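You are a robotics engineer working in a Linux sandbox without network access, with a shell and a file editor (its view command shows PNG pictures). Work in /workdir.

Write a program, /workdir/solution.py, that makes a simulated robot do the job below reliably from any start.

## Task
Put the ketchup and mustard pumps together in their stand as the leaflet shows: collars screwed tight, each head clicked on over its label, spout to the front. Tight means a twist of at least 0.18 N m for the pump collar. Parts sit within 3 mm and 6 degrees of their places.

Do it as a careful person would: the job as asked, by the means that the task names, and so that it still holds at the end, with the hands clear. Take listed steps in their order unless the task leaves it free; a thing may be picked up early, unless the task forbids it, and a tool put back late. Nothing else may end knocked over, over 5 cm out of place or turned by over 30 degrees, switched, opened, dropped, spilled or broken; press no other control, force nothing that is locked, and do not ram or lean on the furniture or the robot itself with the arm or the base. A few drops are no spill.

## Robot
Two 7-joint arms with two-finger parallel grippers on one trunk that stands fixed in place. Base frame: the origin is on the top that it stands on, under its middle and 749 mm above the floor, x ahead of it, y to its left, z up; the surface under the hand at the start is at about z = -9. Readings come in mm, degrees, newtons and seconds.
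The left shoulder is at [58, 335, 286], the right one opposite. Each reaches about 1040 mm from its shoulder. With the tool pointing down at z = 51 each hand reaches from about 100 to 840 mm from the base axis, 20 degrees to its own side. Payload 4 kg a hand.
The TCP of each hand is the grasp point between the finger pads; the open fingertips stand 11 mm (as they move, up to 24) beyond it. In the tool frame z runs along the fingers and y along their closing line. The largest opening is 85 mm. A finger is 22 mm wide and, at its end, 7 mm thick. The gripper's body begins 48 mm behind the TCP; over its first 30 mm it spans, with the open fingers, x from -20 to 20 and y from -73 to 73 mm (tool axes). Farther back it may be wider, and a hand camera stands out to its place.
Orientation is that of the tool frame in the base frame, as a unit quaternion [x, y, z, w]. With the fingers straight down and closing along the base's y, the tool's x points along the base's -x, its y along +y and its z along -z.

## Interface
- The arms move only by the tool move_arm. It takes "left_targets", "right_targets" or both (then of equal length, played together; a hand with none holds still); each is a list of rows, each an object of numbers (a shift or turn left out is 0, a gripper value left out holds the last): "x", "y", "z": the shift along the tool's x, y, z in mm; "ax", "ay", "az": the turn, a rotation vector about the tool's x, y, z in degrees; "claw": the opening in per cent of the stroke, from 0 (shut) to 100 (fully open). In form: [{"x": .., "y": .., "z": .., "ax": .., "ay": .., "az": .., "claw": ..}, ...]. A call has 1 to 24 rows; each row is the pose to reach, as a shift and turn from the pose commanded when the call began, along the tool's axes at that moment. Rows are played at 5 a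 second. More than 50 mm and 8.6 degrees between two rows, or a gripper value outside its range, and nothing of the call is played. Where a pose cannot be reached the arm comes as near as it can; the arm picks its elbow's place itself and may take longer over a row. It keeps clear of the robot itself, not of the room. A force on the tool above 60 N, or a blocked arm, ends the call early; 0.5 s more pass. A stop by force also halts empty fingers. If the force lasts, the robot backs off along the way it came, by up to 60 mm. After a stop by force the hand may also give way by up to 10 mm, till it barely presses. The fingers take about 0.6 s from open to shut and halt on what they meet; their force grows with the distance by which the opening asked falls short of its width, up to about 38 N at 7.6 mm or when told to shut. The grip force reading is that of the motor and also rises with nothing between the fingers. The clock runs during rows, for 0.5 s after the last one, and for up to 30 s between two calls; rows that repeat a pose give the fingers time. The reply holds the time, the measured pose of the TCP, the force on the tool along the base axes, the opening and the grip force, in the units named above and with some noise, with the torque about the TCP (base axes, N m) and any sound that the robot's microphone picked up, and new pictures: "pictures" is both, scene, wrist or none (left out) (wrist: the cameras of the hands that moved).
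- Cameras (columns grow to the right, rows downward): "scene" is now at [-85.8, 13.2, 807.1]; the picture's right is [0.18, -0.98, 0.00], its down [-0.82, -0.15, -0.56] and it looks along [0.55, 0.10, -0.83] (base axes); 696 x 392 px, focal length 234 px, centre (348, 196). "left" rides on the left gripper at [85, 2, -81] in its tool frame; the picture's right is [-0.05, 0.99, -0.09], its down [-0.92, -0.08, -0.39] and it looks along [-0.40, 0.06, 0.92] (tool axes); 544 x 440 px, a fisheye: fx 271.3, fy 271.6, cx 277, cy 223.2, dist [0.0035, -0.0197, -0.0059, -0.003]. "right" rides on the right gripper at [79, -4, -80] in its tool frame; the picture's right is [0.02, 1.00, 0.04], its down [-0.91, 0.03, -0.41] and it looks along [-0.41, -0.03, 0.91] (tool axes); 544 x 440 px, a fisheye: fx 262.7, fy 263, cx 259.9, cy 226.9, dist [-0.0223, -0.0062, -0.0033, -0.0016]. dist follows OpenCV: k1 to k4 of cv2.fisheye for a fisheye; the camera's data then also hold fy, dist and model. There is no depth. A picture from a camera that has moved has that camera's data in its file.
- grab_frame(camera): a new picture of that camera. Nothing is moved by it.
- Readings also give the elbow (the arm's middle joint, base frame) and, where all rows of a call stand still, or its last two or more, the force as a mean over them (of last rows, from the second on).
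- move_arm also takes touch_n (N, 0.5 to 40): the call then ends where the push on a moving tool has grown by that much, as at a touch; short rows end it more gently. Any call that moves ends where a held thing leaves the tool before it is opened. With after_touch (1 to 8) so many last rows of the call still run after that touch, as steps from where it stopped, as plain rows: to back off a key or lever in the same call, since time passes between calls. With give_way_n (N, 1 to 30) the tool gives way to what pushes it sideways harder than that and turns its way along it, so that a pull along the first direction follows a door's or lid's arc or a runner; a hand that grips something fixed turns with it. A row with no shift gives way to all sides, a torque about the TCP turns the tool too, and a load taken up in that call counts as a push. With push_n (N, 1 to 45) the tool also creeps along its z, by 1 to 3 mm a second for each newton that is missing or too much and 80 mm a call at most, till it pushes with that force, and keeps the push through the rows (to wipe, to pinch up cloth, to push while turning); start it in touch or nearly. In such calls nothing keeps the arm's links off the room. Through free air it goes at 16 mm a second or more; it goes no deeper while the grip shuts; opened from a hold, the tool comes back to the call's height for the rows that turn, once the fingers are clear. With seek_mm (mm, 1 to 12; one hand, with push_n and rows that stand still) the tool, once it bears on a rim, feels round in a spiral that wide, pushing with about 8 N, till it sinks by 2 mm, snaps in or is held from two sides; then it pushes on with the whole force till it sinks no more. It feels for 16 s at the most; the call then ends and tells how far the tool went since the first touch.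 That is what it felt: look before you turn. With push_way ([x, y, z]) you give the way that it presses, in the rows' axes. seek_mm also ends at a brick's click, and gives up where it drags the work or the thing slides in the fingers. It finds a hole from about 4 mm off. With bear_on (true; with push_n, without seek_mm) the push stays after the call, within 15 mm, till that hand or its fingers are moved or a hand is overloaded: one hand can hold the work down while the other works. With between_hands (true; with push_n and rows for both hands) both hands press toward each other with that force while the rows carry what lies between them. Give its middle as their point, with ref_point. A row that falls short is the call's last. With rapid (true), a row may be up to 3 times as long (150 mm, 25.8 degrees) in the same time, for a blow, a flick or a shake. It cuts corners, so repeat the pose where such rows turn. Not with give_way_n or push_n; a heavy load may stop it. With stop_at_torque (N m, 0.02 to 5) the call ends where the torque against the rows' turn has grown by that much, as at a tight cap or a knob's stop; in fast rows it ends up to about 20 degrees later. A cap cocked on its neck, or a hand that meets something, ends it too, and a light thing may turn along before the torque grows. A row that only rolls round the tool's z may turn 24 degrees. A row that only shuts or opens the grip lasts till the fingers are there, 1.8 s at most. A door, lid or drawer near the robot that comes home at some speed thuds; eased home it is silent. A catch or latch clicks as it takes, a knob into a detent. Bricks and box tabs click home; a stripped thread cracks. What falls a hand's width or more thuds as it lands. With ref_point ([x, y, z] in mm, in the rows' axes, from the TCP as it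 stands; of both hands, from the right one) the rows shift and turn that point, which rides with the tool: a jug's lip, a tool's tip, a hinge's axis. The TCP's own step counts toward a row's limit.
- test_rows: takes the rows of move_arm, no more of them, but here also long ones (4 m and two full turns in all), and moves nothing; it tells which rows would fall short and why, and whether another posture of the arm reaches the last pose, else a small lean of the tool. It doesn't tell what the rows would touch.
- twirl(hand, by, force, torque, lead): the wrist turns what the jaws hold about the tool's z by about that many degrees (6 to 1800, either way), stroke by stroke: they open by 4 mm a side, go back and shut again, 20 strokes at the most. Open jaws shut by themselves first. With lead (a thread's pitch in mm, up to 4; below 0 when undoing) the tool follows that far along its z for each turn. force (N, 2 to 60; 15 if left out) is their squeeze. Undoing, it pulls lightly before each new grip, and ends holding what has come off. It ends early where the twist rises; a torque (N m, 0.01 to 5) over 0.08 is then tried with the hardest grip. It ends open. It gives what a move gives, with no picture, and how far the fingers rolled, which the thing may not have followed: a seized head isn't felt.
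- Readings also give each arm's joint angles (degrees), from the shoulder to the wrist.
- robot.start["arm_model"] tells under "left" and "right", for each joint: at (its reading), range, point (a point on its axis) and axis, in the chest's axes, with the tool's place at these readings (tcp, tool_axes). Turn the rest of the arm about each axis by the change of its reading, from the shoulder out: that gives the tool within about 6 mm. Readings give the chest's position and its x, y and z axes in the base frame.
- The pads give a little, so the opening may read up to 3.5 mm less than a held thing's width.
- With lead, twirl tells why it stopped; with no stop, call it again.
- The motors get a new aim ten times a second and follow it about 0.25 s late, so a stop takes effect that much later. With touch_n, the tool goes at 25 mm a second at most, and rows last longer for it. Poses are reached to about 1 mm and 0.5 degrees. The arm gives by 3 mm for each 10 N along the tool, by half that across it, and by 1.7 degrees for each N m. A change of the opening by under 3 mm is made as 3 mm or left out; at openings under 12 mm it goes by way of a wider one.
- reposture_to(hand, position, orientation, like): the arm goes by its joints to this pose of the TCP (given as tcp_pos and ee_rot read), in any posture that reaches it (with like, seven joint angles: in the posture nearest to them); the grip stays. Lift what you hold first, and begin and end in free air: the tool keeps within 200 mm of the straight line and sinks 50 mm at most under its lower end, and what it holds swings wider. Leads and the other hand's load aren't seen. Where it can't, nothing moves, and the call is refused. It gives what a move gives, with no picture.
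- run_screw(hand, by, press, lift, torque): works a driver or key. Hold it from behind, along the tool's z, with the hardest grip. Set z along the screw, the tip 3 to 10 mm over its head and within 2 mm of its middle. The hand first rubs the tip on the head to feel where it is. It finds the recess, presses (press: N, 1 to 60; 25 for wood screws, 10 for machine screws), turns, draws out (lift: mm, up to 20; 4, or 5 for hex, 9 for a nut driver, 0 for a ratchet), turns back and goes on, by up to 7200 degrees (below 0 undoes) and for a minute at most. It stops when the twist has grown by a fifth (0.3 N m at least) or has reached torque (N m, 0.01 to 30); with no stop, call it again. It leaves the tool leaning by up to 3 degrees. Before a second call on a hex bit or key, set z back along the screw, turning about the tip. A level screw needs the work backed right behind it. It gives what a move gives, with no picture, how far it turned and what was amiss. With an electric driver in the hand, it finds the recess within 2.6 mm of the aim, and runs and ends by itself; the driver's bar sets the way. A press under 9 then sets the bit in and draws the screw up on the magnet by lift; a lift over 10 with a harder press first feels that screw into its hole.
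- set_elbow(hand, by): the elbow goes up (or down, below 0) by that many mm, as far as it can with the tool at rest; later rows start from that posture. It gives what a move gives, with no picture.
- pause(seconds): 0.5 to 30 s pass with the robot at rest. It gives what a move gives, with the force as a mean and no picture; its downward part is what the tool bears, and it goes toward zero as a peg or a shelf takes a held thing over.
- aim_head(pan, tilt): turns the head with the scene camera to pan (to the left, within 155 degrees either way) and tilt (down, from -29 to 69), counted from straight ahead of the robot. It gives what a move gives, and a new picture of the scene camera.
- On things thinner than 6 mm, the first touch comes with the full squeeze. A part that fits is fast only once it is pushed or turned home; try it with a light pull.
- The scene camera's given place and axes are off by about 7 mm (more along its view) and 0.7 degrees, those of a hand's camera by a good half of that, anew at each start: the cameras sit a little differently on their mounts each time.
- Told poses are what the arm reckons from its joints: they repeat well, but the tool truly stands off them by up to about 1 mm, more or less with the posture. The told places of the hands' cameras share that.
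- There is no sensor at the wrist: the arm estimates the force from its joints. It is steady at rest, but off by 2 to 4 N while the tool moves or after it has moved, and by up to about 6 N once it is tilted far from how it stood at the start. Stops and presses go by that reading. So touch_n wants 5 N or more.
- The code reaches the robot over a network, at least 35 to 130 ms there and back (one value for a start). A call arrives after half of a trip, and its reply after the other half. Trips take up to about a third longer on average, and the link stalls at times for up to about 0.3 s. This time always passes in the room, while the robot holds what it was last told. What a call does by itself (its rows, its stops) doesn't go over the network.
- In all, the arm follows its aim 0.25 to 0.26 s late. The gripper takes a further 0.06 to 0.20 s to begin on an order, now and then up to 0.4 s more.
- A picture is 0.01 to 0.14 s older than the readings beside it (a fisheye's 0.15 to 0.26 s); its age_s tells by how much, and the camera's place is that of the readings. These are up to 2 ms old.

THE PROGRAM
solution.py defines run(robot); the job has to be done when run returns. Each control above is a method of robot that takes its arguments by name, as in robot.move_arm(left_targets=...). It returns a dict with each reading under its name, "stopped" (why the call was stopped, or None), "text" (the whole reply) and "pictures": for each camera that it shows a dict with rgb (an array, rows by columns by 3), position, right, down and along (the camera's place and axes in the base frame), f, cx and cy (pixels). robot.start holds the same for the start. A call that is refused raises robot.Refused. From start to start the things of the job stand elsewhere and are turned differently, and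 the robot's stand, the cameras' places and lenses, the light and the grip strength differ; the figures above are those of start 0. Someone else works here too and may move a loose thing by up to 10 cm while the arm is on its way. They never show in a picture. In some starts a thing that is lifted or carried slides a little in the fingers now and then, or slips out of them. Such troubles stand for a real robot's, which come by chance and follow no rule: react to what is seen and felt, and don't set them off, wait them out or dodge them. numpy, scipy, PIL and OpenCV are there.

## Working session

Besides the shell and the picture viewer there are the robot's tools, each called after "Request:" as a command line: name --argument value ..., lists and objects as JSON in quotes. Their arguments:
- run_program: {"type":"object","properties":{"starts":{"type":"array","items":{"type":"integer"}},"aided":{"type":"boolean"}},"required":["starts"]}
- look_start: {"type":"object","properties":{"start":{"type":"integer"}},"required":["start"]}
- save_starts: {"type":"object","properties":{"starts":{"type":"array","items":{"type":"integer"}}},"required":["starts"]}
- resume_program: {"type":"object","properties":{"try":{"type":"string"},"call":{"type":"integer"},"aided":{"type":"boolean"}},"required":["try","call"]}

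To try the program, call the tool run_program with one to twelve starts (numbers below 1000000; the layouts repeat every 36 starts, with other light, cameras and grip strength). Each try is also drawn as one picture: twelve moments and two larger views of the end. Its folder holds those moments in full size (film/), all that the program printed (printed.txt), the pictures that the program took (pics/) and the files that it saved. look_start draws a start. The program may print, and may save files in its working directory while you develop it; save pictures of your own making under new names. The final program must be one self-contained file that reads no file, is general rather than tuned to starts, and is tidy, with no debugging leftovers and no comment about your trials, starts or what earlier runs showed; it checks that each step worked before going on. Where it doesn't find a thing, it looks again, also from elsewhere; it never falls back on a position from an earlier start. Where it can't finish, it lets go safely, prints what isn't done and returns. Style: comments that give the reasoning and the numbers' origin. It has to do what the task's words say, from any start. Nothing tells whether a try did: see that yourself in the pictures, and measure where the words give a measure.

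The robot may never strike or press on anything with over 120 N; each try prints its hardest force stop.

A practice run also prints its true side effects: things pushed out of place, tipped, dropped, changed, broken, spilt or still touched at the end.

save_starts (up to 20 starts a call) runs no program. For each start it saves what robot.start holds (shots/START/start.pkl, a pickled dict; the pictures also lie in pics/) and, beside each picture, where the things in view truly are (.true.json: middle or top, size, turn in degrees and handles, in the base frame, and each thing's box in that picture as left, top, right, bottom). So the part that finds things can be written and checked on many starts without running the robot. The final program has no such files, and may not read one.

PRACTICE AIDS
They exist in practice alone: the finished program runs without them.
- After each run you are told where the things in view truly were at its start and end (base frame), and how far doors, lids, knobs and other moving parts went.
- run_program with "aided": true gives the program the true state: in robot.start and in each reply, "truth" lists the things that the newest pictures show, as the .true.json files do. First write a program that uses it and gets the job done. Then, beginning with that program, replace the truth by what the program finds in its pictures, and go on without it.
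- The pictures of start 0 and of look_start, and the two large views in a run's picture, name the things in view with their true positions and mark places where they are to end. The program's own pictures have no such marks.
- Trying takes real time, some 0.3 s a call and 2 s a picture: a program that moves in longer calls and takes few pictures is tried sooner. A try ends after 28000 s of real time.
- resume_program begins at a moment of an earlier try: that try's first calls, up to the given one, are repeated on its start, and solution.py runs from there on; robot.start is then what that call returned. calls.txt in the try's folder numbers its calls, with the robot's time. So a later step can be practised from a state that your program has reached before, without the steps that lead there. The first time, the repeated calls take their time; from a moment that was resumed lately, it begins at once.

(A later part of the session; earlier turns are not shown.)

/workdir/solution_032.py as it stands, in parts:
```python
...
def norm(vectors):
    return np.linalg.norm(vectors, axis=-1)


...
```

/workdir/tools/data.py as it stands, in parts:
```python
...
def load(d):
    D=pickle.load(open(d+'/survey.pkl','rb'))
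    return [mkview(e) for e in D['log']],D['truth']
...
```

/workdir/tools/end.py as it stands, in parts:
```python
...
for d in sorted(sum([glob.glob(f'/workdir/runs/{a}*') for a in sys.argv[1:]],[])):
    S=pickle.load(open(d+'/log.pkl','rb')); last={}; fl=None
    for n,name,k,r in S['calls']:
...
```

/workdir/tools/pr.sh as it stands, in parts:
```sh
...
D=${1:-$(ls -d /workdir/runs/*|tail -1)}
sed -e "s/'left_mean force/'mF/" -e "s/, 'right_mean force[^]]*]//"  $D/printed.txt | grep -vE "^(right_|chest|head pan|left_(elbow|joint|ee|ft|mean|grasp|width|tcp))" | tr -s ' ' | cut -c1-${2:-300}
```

Request:
run_program --starts '[30,31,32,33,34,35,301,332,367,418]'

```text
start 30: the program ran to its end; ended at 1054 s after 681 calls; force stops 0; side effects: none; picture: runs/032_start30/film.png
truly, at the start (base frame, mm): sauce jar middle [786.0, -307.0, 43.0], turned 135.0 degrees; pump lid middle [528.0, -165.0, 9.0], turned -47.0 degrees; pump barrel middle [582.0, -294.0, 54.0], turned -128.0 degrees; pump spring middle [719.0, -186.0, 28.0], turned 9.0 degrees; pump plunger middle [581.0, -195.0, 46.0], turned -138.0 degrees; sauce jar middle [137.0, 263.0, 43.0], turned 146.0 degrees; pump lid middle [289.0, 135.0, 13.0], turned -48.0 degrees; pump barrel middle [377.0, 99.0, 54.0], turned 152.0 degrees; pump spring middle [447.0, 175.0, 25.0], turned 50.0 degrees; pump plunger middle [323.0, 267.0, 46.0], turned 143.0 degrees; pump collar middle [756.0, -114.0, 13.0], turned -31.0 degrees; ketchup pump head middle [788.0, -191.0, 17.0], turned 135.0 degrees; pump collar middle [371.0, 288.0, 13.0], turned 164.0 degrees; mustard pump head middle [295.0, 302.0, 17.0], turned 135.0 degrees; sauce pump stand middle [466.0, -18.0, 25.0],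 turned 134.0 degrees; sauce pump leaflet middle [461.0, -446.0, 123.0], turned 142.0 degrees
truly, at the end (base frame, mm): sauce jar middle [434.0, 16.0, 50.0], turned 135.0 degrees; pump lid middle [499.0, -50.0, 102.0], turned -45.0 degrees; pump plunger middle [499.0, -50.0, 118.0], turned -138.0 degrees; sauce jar middle [499.0, -50.0, 50.0], turned 134.0 degrees; pump lid middle [434.0, 16.0, 102.0], turned -45.0 degrees; pump plunger middle [435.0, 17.0, 118.0], turned 132.0 degrees; pump collar middle [434.0, 16.0, 117.0], turned 138.0 degrees; ketchup pump head middle [525.0, -24.0, 167.0], turned 135.0 degrees; pump collar middle [499.0, -50.0, 117.0], turned -63.0 degrees; mustard pump head middle [461.0, 42.0, 167.0], turned 134.0 degrees; sauce pump leaflet middle [461.0, -446.0, 123.0], turned 142.0 degrees
Both pumps are put together.

start 31: the program ran to its end; ended at 1256 s after 765 calls; force stops 0; side effects: none; picture: runs/032_start31/film.png
truly, at the start (base frame, mm): sauce jar middle [679.0, -295.0, 47.0], turned -44.0 degrees; pump lid middle [622.0, -222.0, 13.0], turned -63.0 degrees; pump barrel middle [523.0, -188.0, 53.0], turned -30.0 degrees; pump spring middle [489.0, -252.0, 25.0], turned 131.0 degrees; pump plunger middle [707.0, -186.0, 46.0], turned -172.0 degrees; sauce jar middle [106.0, 212.0, 47.0], turned -47.0 degrees; pump lid middle [168.0, 156.0, 13.0], turned 130.0 degrees; pump barrel middle [277.0, 86.0, 53.0], turned 61.0 degrees; pump spring middle [428.0, 183.0, 25.0], turned -26.0 degrees; pump plunger middle [231.0, 220.0, 46.0], turned -36.0 degrees; pump collar middle [702.0, -101.0, 13.0], turned -80.0 degrees; ketchup pump head middle [770.0, -212.0, 18.0], turned 136.0 degrees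; pump collar middle [247.0, 269.0, 13.0], turned 175.0 degrees; mustard pump head middle [192.0, 301.0, 17.0], turned 133.0 degrees; sauce pump stand middle [421.0, -53.0, 25.0], turned 131.0 degrees; sauce pump leaflet middle [408.0, -462.0, 120.0], turned 118.0 degrees
truly, at the end (base frame, mm): sauce jar middle [392.0, -18.0, 50.0], turned -49.0 degrees; pump lid middle [453.0, -87.0, 101.0], turned -49.0 degrees; pump plunger middle [453.0, -86.0, 117.0], turned -161.0 degrees; sauce jar middle [452.0, -87.0, 50.0], turned -49.0 degrees; pump lid middle [392.0, -18.0, 101.0], turned 132.0 degrees; pump plunger middle [393.0, -17.0, 117.0], turned -51.0 degrees; pump collar middle [453.0, -87.0, 116.0], turned -101.0 degrees; ketchup pump head middle [480.0, -62.0, 165.0], turned 131.0 degrees; pump collar middle [392.0, -18.0, 116.0], turned 126.0 degrees; mustard pump head middle [418.0, 7.0, 166.0], turned 134.0 degrees; sauce pump leaflet middle [408.0, -462.0, 120.0], turned 118.0 degrees
Both pumps are put together.

start 32: the program ran to its end; ended at 1062 s after 758 calls; force stops 0; side effects: none; picture: runs/032_start32/film.png
truly, at the start (base frame, mm): sauce jar middle [750.0, -320.0, 40.0], turned 130.0 degrees; pump lid middle [577.0, -203.0, 9.0], turned 150.0 degrees; pump barrel middle [646.0, -2.0, 50.0], turned 84.0 degrees; pump spring middle [635.0, -215.0, 25.0], turned -62.0 degrees; pump plunger middle [655.0, -167.0, 43.0], turned -3.0 degrees; sauce jar middle [169.0, 202.0, 44.0], turned -44.0 degrees; pump lid middle [228.0, 147.0, 9.0], turned 136.0 degrees; pump barrel middle [358.0, 199.0, 54.0], turned -81.0 degrees; pump spring middle [438.0, 184.0, 21.0], turned 125.0 degrees; pump plunger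 middle [280.0, 234.0, 43.0], turned 56.0 degrees; pump collar middle [720.0, -159.0, 9.0], turned -106.0 degrees; ketchup pump head middle [741.0, -212.0, 14.0], turned 127.0 degrees; pump collar middle [318.0, 270.0, 9.0], turned -113.0 degrees; mustard pump head middle [227.0, 327.0, 8.0], turned -171.0 degrees; sauce pump leaflet middle [401.0, -464.0, 120.0], turned 124.0 degrees; mustard pump tray middle [253.0, 207.0, 6.0], turned 136.0 degrees
truly, at the end (base frame, mm): sauce jar middle [386.0, -4.0, 47.0], turned 132.0 degrees; pump lid middle [449.0, -73.0, 99.0], turned 132.0 degrees; pump barrel middle [386.0, -3.0, 65.0], turned 89.0 degrees; pump plunger middle [449.0, -73.0, 115.0], turned 9.0 degrees; sauce jar middle [449.0, -74.0, 47.0], turned -48.0 degrees; pump lid middle [386.0, -4.0, 99.0], turned 133.0 degrees; pump plunger middle [386.0, -3.0, 115.0], turned 36.0 degrees; pump collar middle [386.0, -4.0, 114.0], turned 58.0 degrees; ketchup pump head middle [477.0, -49.0, 165.0], turned 131.0 degrees; pump collar middle [449.0, -73.0, 114.0], turned -8.0 degrees; mustard pump head middle [413.0, 22.0, 165.0], turned 133.0 degrees; sauce pump leaflet middle [401.0, -464.0, 120.0], turned 124.0 degrees
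Setback: the right arm did not get through: stopped in row 5 (right hand): the held thing left the tool; the commanded pose is now the measured one.
Setback: the right arm did not get through: stopped in row 5 (right hand): the held thing left the tool; the commanded pose is now the measured one.
Setback: the collar is not where it should be.
Both pumps are put together.

start 33: the program ran to its end; ended at 1050 s after 692 calls; force stops 0; side effects: none; picture: runs/032_start33/film.png
truly, at the start (base frame, mm): sauce jar middle [759.0, -347.0, 51.0], turned -43.0 degrees; pump lid middle [666.0, -256.0, 15.0], turned 147.0 degrees; pump barrel middle [700.0, -1.0, 58.0], turned 52.0 degrees; pump spring middle [651.0, -120.0, 27.0], turned -87.0 degrees; pump plunger middle [779.0, -241.0, 50.0], turned 103.0 degrees; sauce jar middle [235.0, 143.0, 51.0], turned -46.0 degrees; pump lid middle [309.0, 76.0, 15.0], turned 133.0 degrees; pump barrel middle [286.0, 380.0, 58.0], turned -62.0 degrees; pump spring middle [380.0, 326.0, 27.0], turned 102.0 degrees; pump plunger middle [338.0, 160.0, 50.0], turned -83.0 degrees; pump collar middle [817.0, -158.0, 15.0], turned -124.0 degrees; ketchup pump head middle [846.0, -239.0, 20.0], turned 139.0 degrees; pump collar middle [415.0, 203.0, 15.0], turned -95.0 degrees; mustard pump head middle [328.0, 236.0, 20.0], turned 137.0 degrees; sauce pump leaflet middle [504.0, -426.0, 128.0], turned 123.0 degrees; mustard pump tray middle [332.0, 143.0, 12.0], turned 137.0 degrees
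truly, at the end (base frame, mm): sauce jar middle [513.0, -57.0, 54.0], turned -42.0 degrees; pump lid middle [513.0, -57.0, 108.0], turned 138.0 degrees; pump barrel middle [513.0, -57.0, 73.0], turned 38.0 degrees; pump plunger middle [513.0, -57.0, 125.0], turned 122.0 degrees; sauce jar middle [442.0, 7.0, 54.0], turned -42.0 degrees; pump lid middle [441.0, 8.0, 108.0], turned 138.0 degrees; pump plunger middle [441.0, 8.0, 125.0], turned -89.0 degrees; pump collar middle [513.0, -57.0, 123.0], turned -32.0 degrees; ketchup pump head middle [538.0, -28.0, 175.0], turned 139.0 degrees; pump collar middle [441.0, 8.0, 123.0], turned -35.0 degrees; mustard pump head middle [466.0, 37.0, 175.0], turned 139.0 degrees; sauce pump leaflet middle [504.0, -426.0, 128.0], turned 123.0 degrees
Setback: the lid is not where it should be.
Both pumps are put together.

start 34: the program ran to its end; ended at 1003 s after 679 calls; force stops 0; side effects: none; picture: runs/032_start34/film.png
truly, at the start (base frame, mm): sauce jar middle [692.0, -353.0, 46.0], turned -51.0 degrees; pump lid middle [581.0, -206.0, 14.0], turned -74.0 degrees; pump barrel middle [509.0, -136.0, 57.0], turned -43.0 degrees; pump spring middle [465.0, -176.0, 26.0], turned 140.0 degrees; pump plunger middle [673.0, -160.0, 49.0], turned 90.0 degrees; sauce jar middle [157.0, 206.0, 50.0], turned -37.0 degrees; pump lid middle [232.0, 164.0, 14.0], turned -30.0 degrees; pump barrel middle [360.0, 154.0, 57.0], turned -88.0 degrees; pump spring middle [147.0, 331.0, 26.0], turned -111.0 degrees; pump plunger middle [266.0, 254.0, 49.0], turned -6.0 degrees; pump collar middle [712.0, -138.0, 14.0], turned -170.0 degrees; ketchup pump head middle [739.0, -188.0, 19.0], turned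 135.0 degrees; pump collar middle [315.0, 304.0, 14.0], turned -113.0 degrees; mustard pump head middle [228.0, 315.0, 19.0], turned 143.0 degrees; sauce pump stand middle [410.0, -19.0, 26.0], turned 138.0 degrees; ketchup pump tray middle [646.0, -188.0, 11.0], turned 135.0 degrees
truly, at the end (base frame, mm): sauce jar middle [373.0, 14.0, 53.0], turned -41.0 degrees; pump lid middle [374.0, 14.0, 108.0], turned -40.0 degrees; pump plunger middle [447.0, -49.0, 124.0], turned 109.0 degrees; sauce jar middle [447.0, -51.0, 53.0], turned -41.0 degrees; pump lid middle [447.0, -50.0, 108.0], turned -41.0 degrees; pump plunger middle [374.0, 15.0, 124.0], turned -17.0 degrees; pump collar middle [374.0, 14.0, 123.0], turned 83.0 degrees; ketchup pump head middle [473.0, -21.0, 176.0], turned 138.0 degrees; pump collar middle [447.0, -50.0, 123.0], turned 49.0 degrees; mustard pump head middle [399.0, 43.0, 175.0], turned 138.0 degrees; sauce pump leaflet middle [470.0, -424.0, 128.0], turned 144.0 degrees
Both pumps are put together.

start 35: the program ran to its end; ended at 1019 s after 677 calls; force stops 0; side effects: none; picture: runs/032_start35/film.png
truly, at the start (base frame, mm): sauce jar middle [698.0, -295.0, 40.0], turned -26.0 degrees; pump lid middle [616.0, -241.0, 6.0], turned 14.0 degrees; pump barrel middle [620.0, -29.0, 47.0], turned 78.0 degrees; pump spring middle [511.0, -184.0, 18.0], turned 154.0 degrees; pump plunger middle [237.0, 80.0, 39.0], turned 118.0 degrees; sauce jar middle [150.0, 161.0, 40.0], turned -42.0 degrees; pump lid middle [334.0, 61.0, 2.0], turned -43.0 degrees; pump barrel middle [110.0, 250.0, 47.0], turned -101.0 degrees; pump spring middle [669.0, -175.0, 22.0], turned 154.0 degrees; pump plunger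 middle [250.0, 176.0, 39.0], turned 64.0 degrees; pump collar middle [691.0, -132.0, 6.0], turned -72.0 degrees; ketchup pump head middle [758.0, -187.0, 11.0], turned 154.0 degrees; pump collar middle [415.0, 154.0, 2.0], turned -106.0 degrees; mustard pump head middle [227.0, 259.0, 11.0], turned 138.0 degrees; sauce pump leaflet middle [393.0, -439.0, 116.0], turned 141.0 degrees; sauce pump stand middle [418.0, -51.0, 18.0], turned 135.0 degrees
truly, at the end (base frame, mm): sauce jar middle [386.0, -18.0, 43.0], turned -44.0 degrees; pump lid middle [452.0, -83.0, 95.0], turned -45.0 degrees; pump plunger middle [453.0, -82.0, 111.0], turned 135.0 degrees; sauce jar middle [452.0, -83.0, 43.0], turned -45.0 degrees; pump lid middle [386.0, -18.0, 95.0], turned -43.0 degrees; pump barrel middle [386.0, -17.0, 62.0], turned -88.0 degrees; pump plunger middle [386.0, -17.0, 111.0], turned 53.0 degrees; pump collar middle [386.0, -18.0, 110.0], turned 59.0 degrees; ketchup pump head middle [478.0, -56.0, 159.0], turned 136.0 degrees; pump collar middle [452.0, -83.0, 110.0], turned -92.0 degrees; mustard pump head middle [411.0, 9.0, 160.0], turned 136.0 degrees; sauce pump leaflet middle [393.0, -439.0, 116.0], turned 141.0 degrees
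Both pumps are put together.

start 301: the program ran to its end; ended at 1029 s after 684 calls; force stops 0; side effects: none; picture: runs/032_start301/film.png
truly, at the start (base frame, mm): sauce jar middle [477.0, -300.0, 45.0], turned 93.0 degrees; pump lid middle [486.0, -199.0, 9.0], turned 80.0 degrees; pump barrel middle [502.0, -406.0, 52.0], turned -178.0 degrees; pump spring middle [525.0, -103.0, 22.0], turned 56.0 degrees; pump plunger middle [587.0, -268.0, 45.0], turned 99.0 degrees; sauce jar middle [487.0, 365.0, 45.0], turned 80.0 degrees; pump lid middle [490.0, 268.0, 9.0], turned -102.0 degrees; pump barrel middle [658.0, 456.0, 52.0], turned 163.0 degrees; pump spring middle [521.0, 165.0, 22.0], turned -4.0 degrees; pump plunger middle [592.0, 314.0, 45.0], turned -128.0 degrees; pump collar middle [659.0, -113.0, 5.0], turned 128.0 degrees; ketchup pump head middle [605.0, -337.0, 14.0], turned 84.0 degrees; pump collar middle [648.0, 293.0, 9.0], turned -153.0 degrees; mustard pump head middle [623.0, 378.0, 14.0], turned 86.0 degrees; mustard pump tray middle [552.0, 317.0, 7.0], turned 86.0 degrees; sauce pump leaflet middle [266.0, -316.0, 122.0], turned 86.0 degrees
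truly, at the end (base frame, mm): sauce jar middle [498.0, -21.0, 48.0], turned 91.0 degrees; pump lid middle [498.0, -21.0, 103.0], turned 91.0 degrees; pump plunger middle [499.0, -21.0, 120.0], turned 133.0 degrees; sauce jar middle [497.0, 76.0, 48.0], turned 91.0 degrees; pump lid middle [497.0, 76.0, 103.0], turned -89.0 degrees; pump collar middle [497.0, 76.0, 118.0], turned -13.0 degrees; ketchup pump head middle [537.0, -21.0, 171.0], turned 91.0 degrees; pump collar middle [498.0, -21.0, 118.0], turned 36.0 degrees; mustard pump head middle [536.0, 77.0, 171.0], turned 90.0 degrees; sauce pump leaflet middle [266.0, -316.0, 122.0], turned 86.0 degrees
Both pumps are put together.

start 332: the program ran to its end; ended at 992 s after 677 calls; force stops 0; side effects: none; picture: runs/032_start332/film.png
truly, at the start (base frame, mm): sauce jar middle [712.0, -311.0, 45.0], turned 134.0 degrees; pump lid middle [632.0, -94.0, 6.0], turned 133.0 degrees; pump barrel middle [610.0, -229.0, 55.0], turned -141.0 degrees; pump spring middle [328.0, 198.0, 26.0], turned 175.0 degrees; pump plunger middle [764.0, -217.0, 44.0], turned 155.0 degrees; sauce jar middle [146.0, 258.0, 41.0], turned -61.0 degrees; pump lid middle [278.0, 107.0, 10.0], turned -109.0 degrees; pump barrel middle [305.0, 336.0, 51.0], turned -133.0 degrees; pump spring middle [380.0, 335.0, 22.0], turned -9.0 degrees; pump plunger middle [707.0, -239.0, 44.0], turned 153.0 degrees; pump collar middle [782.0, -170.0, 9.0], turned 95.0 degrees; ketchup pump head middle [824.0, -252.0, 14.0], turned 129.0 degrees; pump collar middle [371.0, 229.0, 9.0], turned 44.0 degrees; mustard pump head middle [306.0, 264.0, 14.0], turned 130.0 degrees; sauce pump leaflet middle [423.0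, -477.0, 123.0], turned 130.0 degrees; mustard pump tray middle [298.0, 174.0, 7.0], turned 130.0 degrees
truly, at the end (base frame, mm): sauce jar middle [428.0, -7.0, 47.0], turned 133.0 degrees; pump lid middle [494.0, -78.0, 101.0], turned 133.0 degrees; pump barrel middle [494.0, -78.0, 66.0], turned -141.0 degrees; pump plunger middle [494.0, -78.0, 117.0], turned 163.0 degrees; sauce jar middle [494.0, -78.0, 47.0], turned -47.0 degrees; pump lid middle [428.0, -7.0, 101.0], turned -47.0 degrees; pump plunger middle [429.0, -6.0, 117.0], turned -163.0 degrees; pump collar middle [494.0, -78.0, 116.0], turned 33.0 degrees; ketchup pump head middle [522.0, -52.0, 166.0], turned 133.0 degrees; pump collar middle [428.0, -7.0, 116.0], turned 74.0 degrees; mustard pump head middle [456.0, 19.0, 167.0], turned 133.0 degrees; sauce pump leaflet middle [423.0, -477.0, 123.0], turned 130.0 degrees
Both pumps are put together.

start 367: the program ran to its end; ended at 1009 s after 674 calls; force stops 0; side effects: none; picture: runs/032_start367/film.png
truly, at the start (base frame, mm): sauce jar middle [650.0, -267.0, 44.0], turned -54.0 degrees; pump lid middle [605.0, -199.0, 10.0], turned -42.0 degrees; pump barrel middle [656.0, -124.0, 54.0], turned -24.0 degrees; pump spring middle [697.0, -192.0, 26.0], turned 91.0 degrees; pump plunger middle [670.0, -87.0, 43.0], turned 28.0 degrees; sauce jar middle [197.0, 148.0, 44.0], turned -46.0 degrees; pump lid middle [363.0, 54.0, 6.0], turned -38.0 degrees; pump barrel middle [242.0, 56.0, 54.0], turned 17.0 degrees; pump spring middle [213.0, 324.0, 22.0], turned -35.0 degrees; pump plunger middle [313.0, 186.0, 43.0], turned -78.0 degrees; pump collar middle [749.0, -134.0, 10.0], turned -109.0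 degrees; ketchup pump head middle [841.0, -281.0, 7.0], turned -9.0 degrees; pump collar middle [306.0, 235.0, 10.0], turned -22.0 degrees; mustard pump head middle [263.0, 254.0, 15.0], turned 136.0 degrees; sauce pump stand middle [444.0, -65.0, 22.0], turned 139.0 degrees; ketchup pump tray middle [667.0, -194.0, 7.0], turned 131.0 degrees
truly, at the end (base frame, mm): sauce jar middle [409.0, -34.0, 47.0], turned -41.0 degrees; pump lid middle [480.0, -94.0, 99.0], turned -41.0 degrees; pump barrel middle [480.0, -94.0, 66.0], turned -6.0 degrees; pump spring middle [480.0, -93.0, 41.0], turned 97.0 degrees; pump plunger middle [480.0, -94.0, 115.0], turned 49.0 degrees; sauce jar middle [479.0, -95.0, 47.0], turned -41.0 degrees; pump lid middle [409.0, -34.0, 99.0], turned -40.0 degrees; pump barrel middle [410.0, -34.0, 66.0], turned 34.0 degrees; pump plunger middle [410.0, -34.0, 115.0], turned -85.0 degrees; pump collar middle [409.0, -34.0, 113.0], turned -84.0 degrees; ketchup pump head middle [503.0, -67.0, 164.0], turned 140.0 degrees; pump collar middle [480.0, -94.0, 113.0], turned -92.0 degrees; mustard pump head middle [434.0, -6.0, 163.0], turned 139.0 degrees; sauce pump leaflet middle [430.0, -484.0, 118.0], turned 130.0 degrees
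Both pumps are put together.

start 418: the program ran to its end; ended at 985 s after 677 calls; force stops 0; side effects: none; picture: runs/032_start418/film.png
truly, at the start (base frame, mm): sauce jar middle [663.0, -354.0, 48.0], turned -43.0 degrees; pump lid middle [570.0, -303.0, 12.0], turned 148.0 degrees; pump barrel middle [628.0, -74.0, 55.0], turned -109.0 degrees; pump spring middle [522.0, -175.0, 24.0], turned -166.0 degrees; pump plunger middle [219.0, 152.0, 47.0], turned 40.0 degrees; sauce jar middle [40.0, 181.0, 44.0], turned -49.0 degrees; pump lid middle [254.0, 101.0, 12.0], turned 147.0 degrees; pump barrel middle [234.0, 353.0, 55.0], turned 9.0 degrees; pump spring middle [675.0, -245.0, 28.0], turned -83.0 degrees; pump plunger middle [304.0, 186.0, 47.0], turned -177.0 degrees; pump collar middle [707.0, -215.0, 12.0], turned 163.0 degrees; ketchup pump head middle [746.0, -254.0, 17.0], turned 152.0 degrees; pump collar middle [346.0, 214.0, 12.0], turned -176.0 degrees; mustard pump head middle [278.0, 253.0, 17.0], turned 133.0 degrees; sauce pump stand middle [403.0, -76.0, 24.0], turned 131.0 degrees; mustard pump tray middle [276.0, 159.0, 9.0], turned 133.0 degrees
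truly, at the end (base frame, mm): sauce jar middle [436.0, -113.0, 51.0], turned -49.0 degrees; pump lid middle [436.0, -113.0, 106.0], turned 132.0 degrees; pump barrel middle [371.0, -38.0, 71.0], turned -94.0 degrees; pump plunger middle [371.0, -38.0, 123.0], turned 53.0 degrees; sauce jar middle [371.0, -39.0, 51.0], turned -48.0 degrees; pump lid middle [371.0, -38.0, 106.0], turned 132.0 degrees; pump barrel middle [436.0, -113.0, 71.0], turned -36.0 degrees; pump plunger middle [436.0, -112.0, 123.0], turned 164.0 degrees; pump collar middle [436.0, -113.0, 122.0], turned 118.0 degrees; ketchup pump head middle [465.0, -88.0, 174.0], turned 130.0 degrees; pump collar middle [371.0, -38.0, 122.0], turned 176.0 degrees; mustard pump head middle [400.0, -13.0, 174.0], turned 131.0 degrees; sauce pump leaflet middle [425.0, -525.0, 123.0], turned 138.0 degrees
Both pumps are put together.
```

```bash
cd /workdir
python3 - <<'E'
import numpy as np
# stand (x,y,z,yaw) where told; ketchup: jar, collar, head(+yaw); mustard likewise
D={30:((466,-18,25,134),((499,-50,50),(499,-50,117),(525,-24,167,135)),((434,16,50),(434,16,117),(461,42,167,134))),
31:((421,-53,25,131),((452,-87,50),(453,-87,116),(480,-62,165,131)),((392,-18,50),(392,-18,116),(418,7,166,134))),
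32:(None,((449,-74,47),(449,-73,114),(477,-49,165,131)),((386,-4,47),(386,-4,114),(413,22,165,133))),
33:(None,((513,-57,54),(513,-57,123),(538,-28,175,139)),((442,7,54),(441,8,123),(466,37,175,139))),
34:((410,-19,26,138),((447,-51,53),(447,-50,123),(473,-21,176,138)),((373,14,53),(374,14,123),(399,43,175,138))),
35:((418,-51,18,135),((452,-83,43),(452,-83,110),(478,-56,159,136)),((386,-18,43),(386,-18,110),(411,9,160,136))),
301:(None,((498,-21,48),(498,-21,118),(537,-21,171,91)),((497,76,48),(497,76,118),(536,77,171,90))),
332:(None,((494,-78,47),(494,-78,116),(522,-52,166,133)),((428,-7,47),(428,-7,116),(456,19,167,133))),
367:((444,-65,22,139),((479,-95,47),(480,-94,113),(503,-67,164,140)),((409,-34,47),(409,-34,113),(434,-6,163,139))),
418:((403,-76,24,131),((436,-113,51),(436,-113,122),(465,-88,174,130)),((371,-39,51),(371,-38,122),(400,-13,174,131)))}
for s,(st,K,M) in D.items():
    a,b=np.array(K[0][:2],float),np.array(M[0][:2],float); sc=np.linalg.norm(a-b)/98.4
    yaw=st[3] if st else np.degrees(np.arctan2(*(b-a)[::-1])); c=np.array(st[:2]) if st else (a+b)/2
    u=np.array([np.cos(np.radians(yaw)),np.sin(np.radians(yaw))]); f=np.array([u[1],-u[0]]); o=[]
    for sg,(j,co,h) in ((-1,K),(1,M)):
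        o.append('xy %.1f yaw %+.0f collar dz %+.1f head dz %+.1f'%(np.linalg.norm(h[:2]-(c+sg*49.2*sc*u+37.5*sc*f)),h[3]-yaw,co[2]-j[2]-70*sc,h[2]-j[2]-123.5*sc))
    print(s,'scale %.2f'%sc,' | '.join(o))
import glob,os,cv2,json
ims=[]
for s in D:
    fs=sorted(glob.glob(f'runs/032_start{s}/pics/*.png'),key=lambda f:int(os.path.basename(f).split('_')[0]))
    im=cv2.imread(fs[-1]); im=cv2.resize(im,None,fx=.7,fy=.7); cv2.putText(im,str(s),(4,20),0,.7,(0,255,255),2); ims.append(im)
ims+=[ims[0]*0]*2
cv2.imwrite('m.png',np.vstack([np.hstack(ims[i:i+4]) for i in (0,4,8)]))
E
```

```text
30 scale 0.94 xy 3.1 yaw +1 collar dz +1.1 head dz +0.7 | xy 2.8 yaw +0 collar dz +1.1 head dz +0.7
31 scale 0.93 xy 3.8 yaw +0 collar dz +1.0 head dz +0.2 | xy 2.7 yaw +3 collar dz +1.0 head dz +1.2
32 scale 0.96 xy 1.7 yaw -1 collar dz +0.0 head dz -0.2 | xy 2.0 yaw +1 collar dz +0.0 head dz -0.2
33 scale 0.97 xy 2.0 yaw +1 collar dz +1.0 head dz +1.0 | xy 3.0 yaw +1 collar dz +1.0 head dz +1.0
34 scale 1.00 xy 3.3 yaw +0 collar dz -0.1 head dz -0.6 | xy 1.2 yaw +0 collar dz -0.1 head dz -1.6
35 scale 0.94 xy 3.6 yaw +1 collar dz +1.1 head dz -0.3 | xy 2.4 yaw +1 collar dz +1.1 head dz +0.7
301 scale 0.99 xy 2.1 yaw +0 collar dz +1.0 head dz +1.3 | xy 2.1 yaw -1 collar dz +1.0 head dz +1.3
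332 scale 0.99 xy 1.3 yaw +0 collar dz +0.0 head dz -2.7 | xy 1.3 yaw +0 collar dz +0.0 head dz -1.7
367 scale 0.94 xy 1.9 yaw +1 collar dz -0.1 head dz +0.5 | xy 2.6 yaw +0 collar dz -0.1 head dz -0.5
418 scale 1.00 xy 1.5 yaw -1 collar dz +0.9 head dz -0.6 | xy 1.6 yaw +0 collar dz +0.9 head dz -0.6
```

View /workdir/m.png

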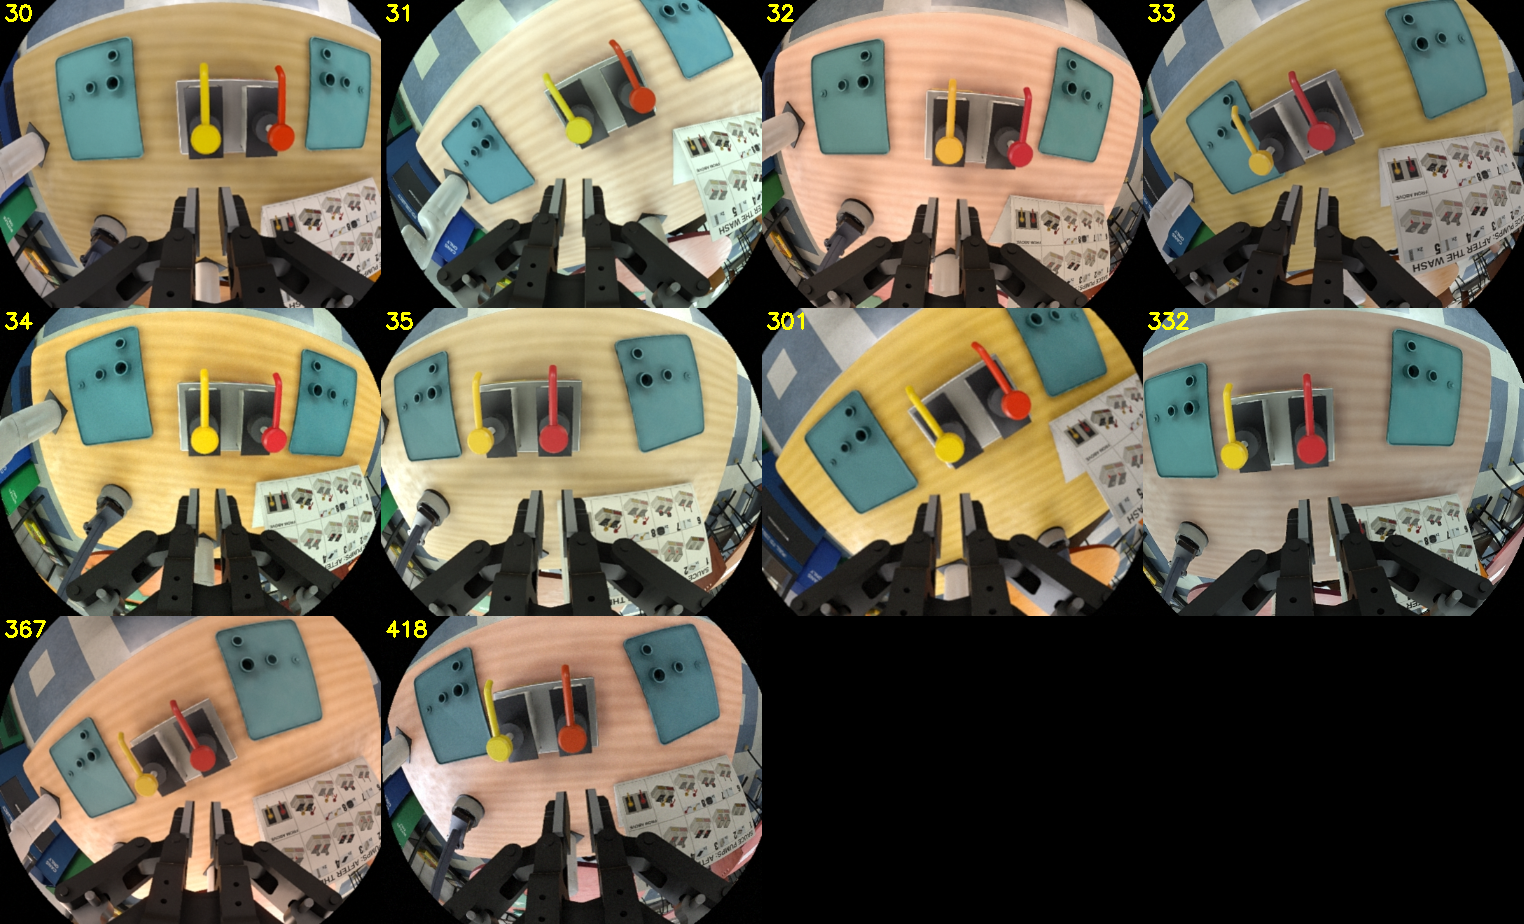

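View /workdir/runs/032_start32/film.png

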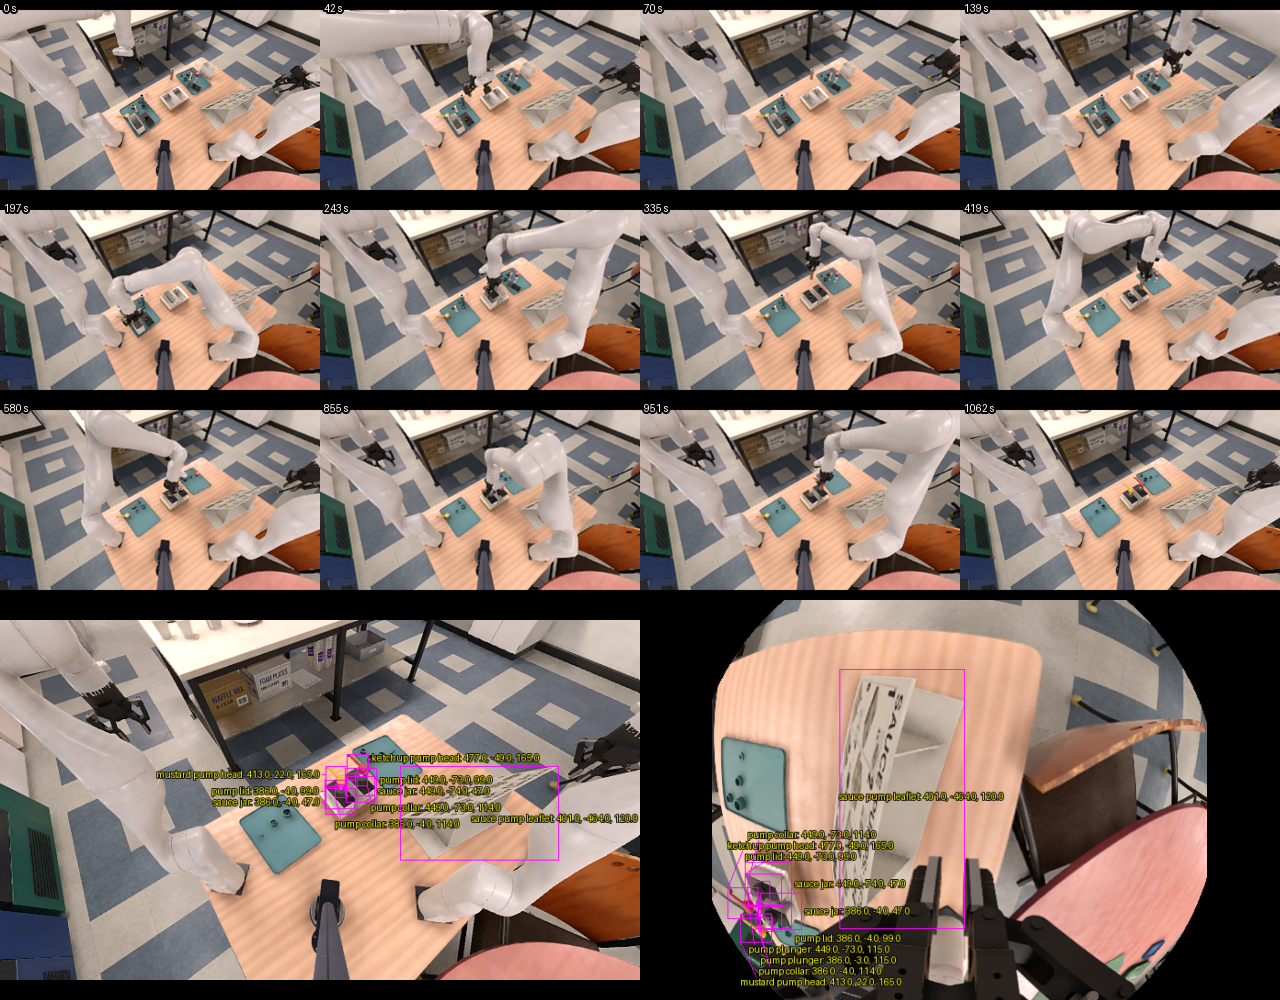

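```bash
cd /workdir; cat > tools/final_off.py <<'E'
# final_off.py RUNNO.. : last true place of each part in the stand's frame (forward, lateral, z/scale, tilt)
import sys,glob,pickle,numpy as np,collections
np.set_printoptions(precision=1,suppress=True,linewidth=200)
A=collections.defaultdict(list); V='-v' in sys.argv
for no in [a for a in sys.argv[1:] if a!='-v']:
  for d in sorted(glob.glob(f'/workdir/runs/{no}_*')):
    if 'put together' not in open(d+'/printed.txt').read(): continue
    L=pickle.load(open(d+'/log.pkl','rb')); T=[(n,k) for n,_,_,r in L['calls'] if r.get('pictures') for k in r.get('truth') or [] if 'centre' in k]
    st=[k for n,k in T if 'stand' in k['name']]; s0,s=st[0],st[-1]
    sc=np.mean([max(k['size'])/196 for k in st[:1]]+[next(k['size'][2]/120 for n,k in T if 'barrel' in k['name'])])
    u=np.array([np.cos(np.radians(s['yaw'])),np.sin(np.radians(s['yaw']))]); f=np.array([u[1],-u[0]]); last={}
    for n,k in T:
        p=np.array(k['centre'],float)-s['centre']; nm=k['name'].split()[-1]
        if abs(p[:2]@f)<60 and 30<abs(p[:2]@u)<70:
            sg=np.sign(p[:2]@u); last[nm,sg]=[p[:2]@f-37.5*sc*(nm=='head'),p[:2]@u-sg*49.2*sc,(p[:2]@u)*sg-49.2*sc,p[2]/sc+29.5,k['tilt'],(k['yaw']-s['yaw']+90)%180-90]
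    for (nm,sg),v in last.items(): A[nm].append(v)
    if V: print(d[-12:],'sc %.3f'%sc,'stand moved',np.subtract(s['centre'],s0['centre'])[:2],s['yaw']-s0['yaw'],'heads',[np.array(last['head',g])[[0,1,4,5]] for g in(-1,1)],next(k['size'] for n,k in T if 'head' in k['name']))
print('        forward lateral outward z tilt yaw')
for nm,v in A.items():
    v=np.array(v); r=np.hypot(v[:,0],v[:,1]); print('%-8s'%nm,len(v),'mean',v.mean(0),'sd',v.std(0),'r max %.1f, >3: %d'%(r.max(),(r>3).sum()))
E
python3 tools/final_off.py 025 029 031 -v | cut -c1-200
```

```text
025_start108 sc 1.003 stand moved [0. 0.] 0.0 heads [array([1.6, 1.9, 1. , 0. ]), array([0.3, 1.5, 1. , 0. ])] [35.0, 110.0, 28.0]
025_start110 sc 1.016 stand moved [0. 0.] 0.0 heads [array([ 1.9,  1. ,  2. , -1. ]), array([1.9, 1. , 1. , 1. ])] [36.0, 111.0, 28.0]
025_start111 sc 0.959 stand moved [0. 1.] 0.0 heads [array([ 1.1, -1.1,  2. ,  0. ]), array([ 2. , -0.6,  2. ,  0. ])] [34.0, 105.0, 26.0]
025_start112 sc 0.959 stand moved [0. 0.] 0.0 heads [array([2.5, 1.1, 1. , 0. ]), array([1.6, 0.9, 1. , 0. ])] [34.0, 105.0, 26.0]
025_start113 sc 1.016 stand moved [0. 0.] 0.0 heads [array([ 1.5, -1.7,  1. , -2. ]), array([ 2.2, -0.4,  1. ,  0. ])] [36.0, 111.0, 28.0]
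025_start114 sc 0.952 stand moved [0. 0.] 0.0 heads [array([2.2, 1.1, 2. , 1. ]), array([ 1.6, -0.3,  1. ,  0. ])] [34.0, 104.0, 26.0]
025_start115 sc 0.945 stand moved [0. 0.] 0.0 heads [array([2.5, 1.3, 1. , 2. ]), array([3.3, 0.4, 1. , 0. ])] [33.0, 104.0, 26.0]
025_start116 sc 0.968 stand moved [0. 0.] 0.0 heads [array([ 2.2, -0.6,  1. ,  0. ]), array([ 3.1, -1. ,  1. ,  0. ])] [34.0, 106.0, 27.0]
025_start117 sc 0.952 stand moved [-1.  0.] 0.0 heads [array([ 2.3, -1.2,  1. ,  0. ]), array([2.3, 1.2, 1. , 0. ])] [34.0, 105.0, 26.0]
/029_start57 sc 0.984 stand moved [0. 0.] 0.0 heads [array([3.3, 0.8, 1. , 0. ]), array([1.1, 0.8, 1. , 0. ])] [35.0, 108.0, 27.0]
/029_start59 sc 0.968 stand moved [1. 0.] -1.0 heads [array([1.7, 0.1, 1. , 0. ]), array([ 1.5, -1. ,  1. ,  0. ])] [34.0, 106.0, 27.0]
/029_start63 sc 0.991 stand moved [0. 0.] 0.0 heads [array([1.3, 0.3, 1. , 0. ]), array([2.5, 0.1, 1. , 0. ])] [35.0, 109.0, 27.0]
/029_start64 sc 0.987 stand moved [0. 0.] 0.0 heads [array([ 3.2,  0.5,  1. , -1. ]), array([ 3.2, -0.1,  2. ,  0. ])] [35.0, 108.0, 27.0]
/029_start65 sc 0.975 stand moved [0. 0.] 0.0 heads [array([2.2, 2. , 2. , 1. ]), array([2.5, 0.9, 1. , 0. ])] [34.0, 107.0, 27.0]
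031_start129 sc 0.984 stand moved [0. 0.] 0.0 heads [array([ 3.6, -0.6,  1. ,  0. ]), array([1.9, 0.2, 1. , 0. ])] [35.0, 108.0, 27.0]
031_start130 sc 1.003 stand moved [0. 0.] 0.0 heads [array([ 1.3, -0.4,  1. , -1. ]), array([ 2.2, -0.5,  2. ,  0. ])] [35.0, 110.0, 28.0]
/031_start58 sc 1.003 stand moved [0. 0.] 0.0 heads [array([ 2.1, -1.1,  1. ,  0. ]), array([2.9, 0.3, 1. , 0. ])] [35.0, 110.0, 28.0]
/031_start62 sc 0.971 stand moved [0. 0.] 0.0 heads [array([ 1.8, -1.3,  1. ,  0. ]), array([ 2.1, -0.4,  1. ,  0. ])] [34.0, 107.0, 27.0]
/031_start93 sc 0.984 stand moved [0. 0.] 0.0 heads [array([2.5, 1.3, 0. , 1. ]), array([ 2.7, -0.4,  1. ,  1. ])] [35.0, 108.0, 27.0]
/031_start94 sc 1.003 stand moved [0. 0.] 0.0 heads [array([ 2.1, -1.1,  1. ,  0. ]), array([1.5, 0.2, 1. , 0. ])] [35.0, 110.0, 28.0]
        forward lateral outward z tilt yaw
jar      40 mean [ 0.6 -0.  -0.2 56.1  0.   0.3] sd [0.5 0.6 0.6 0.4 0.  0.4] r max 1.8, >3: 0
lid      40 mean [  0.8   0.   -0.2 111.    0.    0.7] sd [0.6 0.7 0.7 0.3 0.  0.5] r max 2.4, >3: 0
barrel   40 mean [ 0.8  0.2 -0.2 75.7  0.  -5. ] sd [ 0.9  0.9  0.9  0.5  0.  47.7] r max 2.5, >3: 0
spring   40 mean [ 0.9  0.2 -0.3 50.1  0.   6.7] sd [ 1.3  1.2  1.2  0.3  0.  42.7] r max 3.5, >3: 4
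plunger  40 mean [  1.4   0.1  -0.1 127.9   1.2 -13.6] sd [ 0.8  0.8  0.8  0.3  0.4 50.1] r max 2.9, >3: 0
collar   40 mean [  0.8   0.   -0.2 126.4   0.    2.6] sd [ 0.6  0.7  0.7  0.5  0.  50.7] r max 2.4, >3: 0
head     40 mean [  2.1   0.1   0.  179.1   1.1   0.1] sd [0.7 0.9 0.9 0.4 0.4 0.6] r max 3.7, >3: 7
```

```bash
cd /workdir && cat shots/22/pics/000_scene.true.json | head -c 900; echo; awk '/PLAN ketchup head/{c++} c>=1' runs/031_start93/log.txt | cut -c1-170 | tail -52
```

```text
{"time_s": 0.0, "things": [{"name": "sauce jar", "centre": [663.0, -355.0, 48.0], "size": [57.0, 118.0, 98.0], "yaw": -43.0, "tilt": 0, "foot_top_z": [-1.0, 97.0], "box": [464, 69, 516, 120]}, {"name": "pump lid", "centre": [570.0, -303.0, 12.0], "size": [59.0, 120.0, 26.0], "yaw": 148.0, "tilt": 0, "foot_top_z": [-1.0, 24.0], "box": [447, 111, 490, 141]}, {"name": "pump barrel", "centre": [628.0, -75.0, 55.0], "size": [33.0, 33.0, 120.0], "yaw": -109.0, "tilt": 0, "foot_top_z": [-5.0, 115.0], "box": [393, 75, 408, 109]}, {"name": "pump spring", "centre": [522.0, -175.0, 24.0], "size": [18.0, 18.0, 59.0], "yaw": -166.0, "tilt": 0, "foot_top_z": [-5.0, 54.0], "box": [424, 122, 434, 138]}, {"name": "pump plunger", "centre": [219.0, 152.0, 47.0], "size": [20.0, 20.0, 97.0], "yaw": 40.0, "tilt": 0, "foot_top_z": [-1.0, 95.0], "box": [302, 196, 311, 215]}, {"name": "sauce jar", "centre": [41.
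621 952.7 r move 3  [740.7, -354.1, 49.3] w 48.8 F [-1.5, 0.5, 2.9] 
622 954.7 r move 7 {'touch_n': 8} [740.3, -353.2, 25.7] w 48.8 F [-0.1, 0.1, 2.2] 
623 956.1 r move 2  [740.5, -353.1, 25.8] w 34.4 F [-0.6, 0.0, 2.0] 
625 957.9 r move 5  [740.9, -353.2, 57.5] w 34.4 F [-1.1, 0.9, 2.2] 
627 960.4 r move 9  [739.8, -352.1, 257.8] w 34.4 F [-1.4, -0.2, 1.5] 
629 964.1 r move 15  [425.5, -128.5, 255.0] w 34.4 F [-0.9, 0.2, 2.4] 
630 964.9 r move 1 {'pictures': 'wrist'} [426.0, -128.7, 254.7] w 34.4 F [-0.5, 0.2, 2.0] 
    ketchup head held 0 [0.91, 0.91, 0.93] foot moved [-0.3 -0. 0.1] err [ 0.1 -1.3 -2.5] yaw 0.3 tilt 0.4/2
    stand x14 1.00 moved [-0.2 -0.3 0. ] err [ 0.8 -0.7 -0.1] yaw 0.0 tilt 0.0/0
    jar x6 1.15 moved [0.4 0.4 0. ] err [ 1.4 -0.8 -1.1] yaw 1.1 tilt 0.0/0
    plunger x1 0.00 moved [0. 0. 0.] err [ 0.3 -0.6 -1.7] yaw 0.0 tilt 0.0/0
632 967.0 r move 4  [426.5, -126.0, 210.1] w 34.4 F [-0.1, -0.1, 2.7] 
633 967.8 r move 1 {'pictures': 'wrist'} [426.4, -126.2, 210.1] w 34.4 F [0.0, 0.1, 3.1] 
    ketchup head held 0 [0.91, 0.92, 0.9] foot moved [-0.4 -0.5 0.1] err [-0.6 -0.2 -2.7] yaw 0.3 tilt 0.2/2
    stand x14 0.95 moved [-0.2 0.3 0. ] err [ 0.7 -0.5 -0.1] yaw 0.0 tilt 0.0/0
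    jar x6 1.10 moved [0.2 0.2 0. ] err [ 1.4 -0.3 -1.1] yaw 1.2 tilt 0.0/0
    plunger x1 0.50 moved [ 0.1 -0.1 0. ] err [ 0.5 -0.1 -1.7] yaw 0.0 tilt 0.0/0
635 969.6 r move 3  [426.8, -126.3, 203.5] w 34.4 F [-1.1, -0.3, 2.5] 
636 971.8 r move 8 {'touch_n': 8} [427.0, -126.1, 196.2] w 34.4 F [-2.6, -0.3, 9.1] 
637 973.7 r move 9 {'touch_n': 8} [426.9, -126.2, 193.8] w 34.4 F [-2.6, -0.3, 2.6] {'stopped': 'row 6 (right hand): F changed by as much as was asked; the commanded p', 
638 975.2 r move 8 {'touch_n': 8} [426.8, -126.2, 193.8] w 34.4 F [-2.7, 0.7, 1.3] {'stopped': 'row 5 (right hand): F changed by as much as was asked; the commanded p', '
639 977.4 r move 8 {'push_n': 16} [427.1, -126.0, 193.4] w 34.4 F [-5.6, -1.0, 17.0] 
640 979.6 r move 8 {'push_n': 4} [427.0, -126.2, 193.7] w 34.4 F [-2.7, 0.6, 3.4] 
    set in ketchup head (0, 0) short 5.3 let_go 0.0 True
641 981.8 r move 8 {'push_n': 22} [427.2, -125.8, 192.7] w 34.4 F [-5.7, -1.4, 21.2] 
642 984.0 r move 8 {'push_n': 27} [427.9, -125.8, 188.4] w 34.4 F [-5.3, -2.4, 26.7] {'heard': 'snap'}
643 986.2 r move 8 {'push_n': 27} [427.6, -125.8, 188.3] w 34.4 F [-4.5, -2.6, 27.1] 
644 988.4 r move 8 {'push_n': 4} [426.6, -125.6, 188.8] w 34.4 F [-0.5, -0.5, 4.0] 
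645 989.8 r move 2  [426.4, -126.9, 187.4] w 48.8 F [-0.7, -0.3, 1.6] 
647 991.3 r move 4  [426.6, -126.1, 238.1] w 48.8 F [-0.6, 0.7, 1.4] 
648 992.1 r move 1 {'pictures': 'wrist'} [426.6, -126.0, 237.8] w 48.8 F [-0.5, 0.7, 1.5] 
650 993.8 r move 5  [426.5, -127.7, 297.1] w 48.8 F [-1.5, 0.8, 2.6] 
651 994.6 r move 1 {'pictures': 'wrist'} [426.4, -127.7, 297.4] w 48.8 F [-1.4, 0.7, 2.8] 
    ketchup head x1 1.08 moved [1. 0.6 0.9] err [ 0.5 -0.4 -1. ] yaw -0.1 tilt 0.0/0
    SEATED ketchup head [1. 0.6 0.9] angle 0.9
653 996.0 r move 3  [427.6, -124.6, 297.7] w 11.6 F [-0.8, 0.7, 2.1] 
655 997.4 r move 3  [427.3, -125.7, 277.2] w 11.6 F [0.0, 0.2, 2.5] 
656 998.1 r move 1 {'pictures': 'wrist'} [427.3, -125.6, 277.1] w 11.6 F [0.0, 0.4, 2.6] 
    ketchup head x1 1.09 moved [0. 0.1 0. ] err [ 0.6 -0.3 -1. ] yaw -0.2 tilt 0.0/0
658 999.7 r move 4  [427.7, -125.7, 221.7] w 11.6 F [-0.2, -0.1, 2.6] 
659 1003.2 r move 17 {'touch_n': 8} [427.6, -125.4, 207.8] w 11.6 F [-1.7, 0.4, 3.0] {'stopped': 'row 15 (right hand): F changed by as much as was asked; the commanded ',
660 1005.4 r move 8 {'push_n': 20} [428.1, -125.3, 207.3] w 11.6 F [-5.2, -2.0, 19.5] 
661 1007.6 r move 8 {'push_n': 28} [428.1, -124.8, 207.1] w 11.6 F [-6.0, -3.1, 28.9] 
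662 1009.8 r move 8 {'push_n': 4} [427.5, -125.4, 207.8] w 11.6 F [-1.5, -0.1, 4.3] 
    press_home 0.9 True
663 1010.8 r move 2  [427.5, -125.4, 207.8] w 11.6 F [-1.5, 0.0, 4.4] 
665 1012.4 r move 4  [427.5, -125.2, 256.4] w 11.6 F [-0.7, 0.6, 1.7] 
666 1013.1 r move 1 {'pictures': 'wrist'} [427.5, -125.1, 256.8] w 11.6 F [-1.1, 0.5, 2.1] 
668 1014.9 r move 5  [427.6, -125.4, 318.0] w 11.6 F [-1.1, 0.8, 1.0] 
669 1015.6 r move 1 {'pictures': 'wrist'} [427.7, -125.3, 317.8] w 11.6 F [-1.0, 0.4, 1.2] 
    ketchup head x1 1.05 moved [ 0.1 -0.3 0.3] err [ 0.6 -0.5 -1.5] yaw 0.1 tilt 0.0/0
671 1019.5 r move 15  [370.6, -616.8, 329.1] w 11.6 F [-0.6, 1.1, 1.8] 
```

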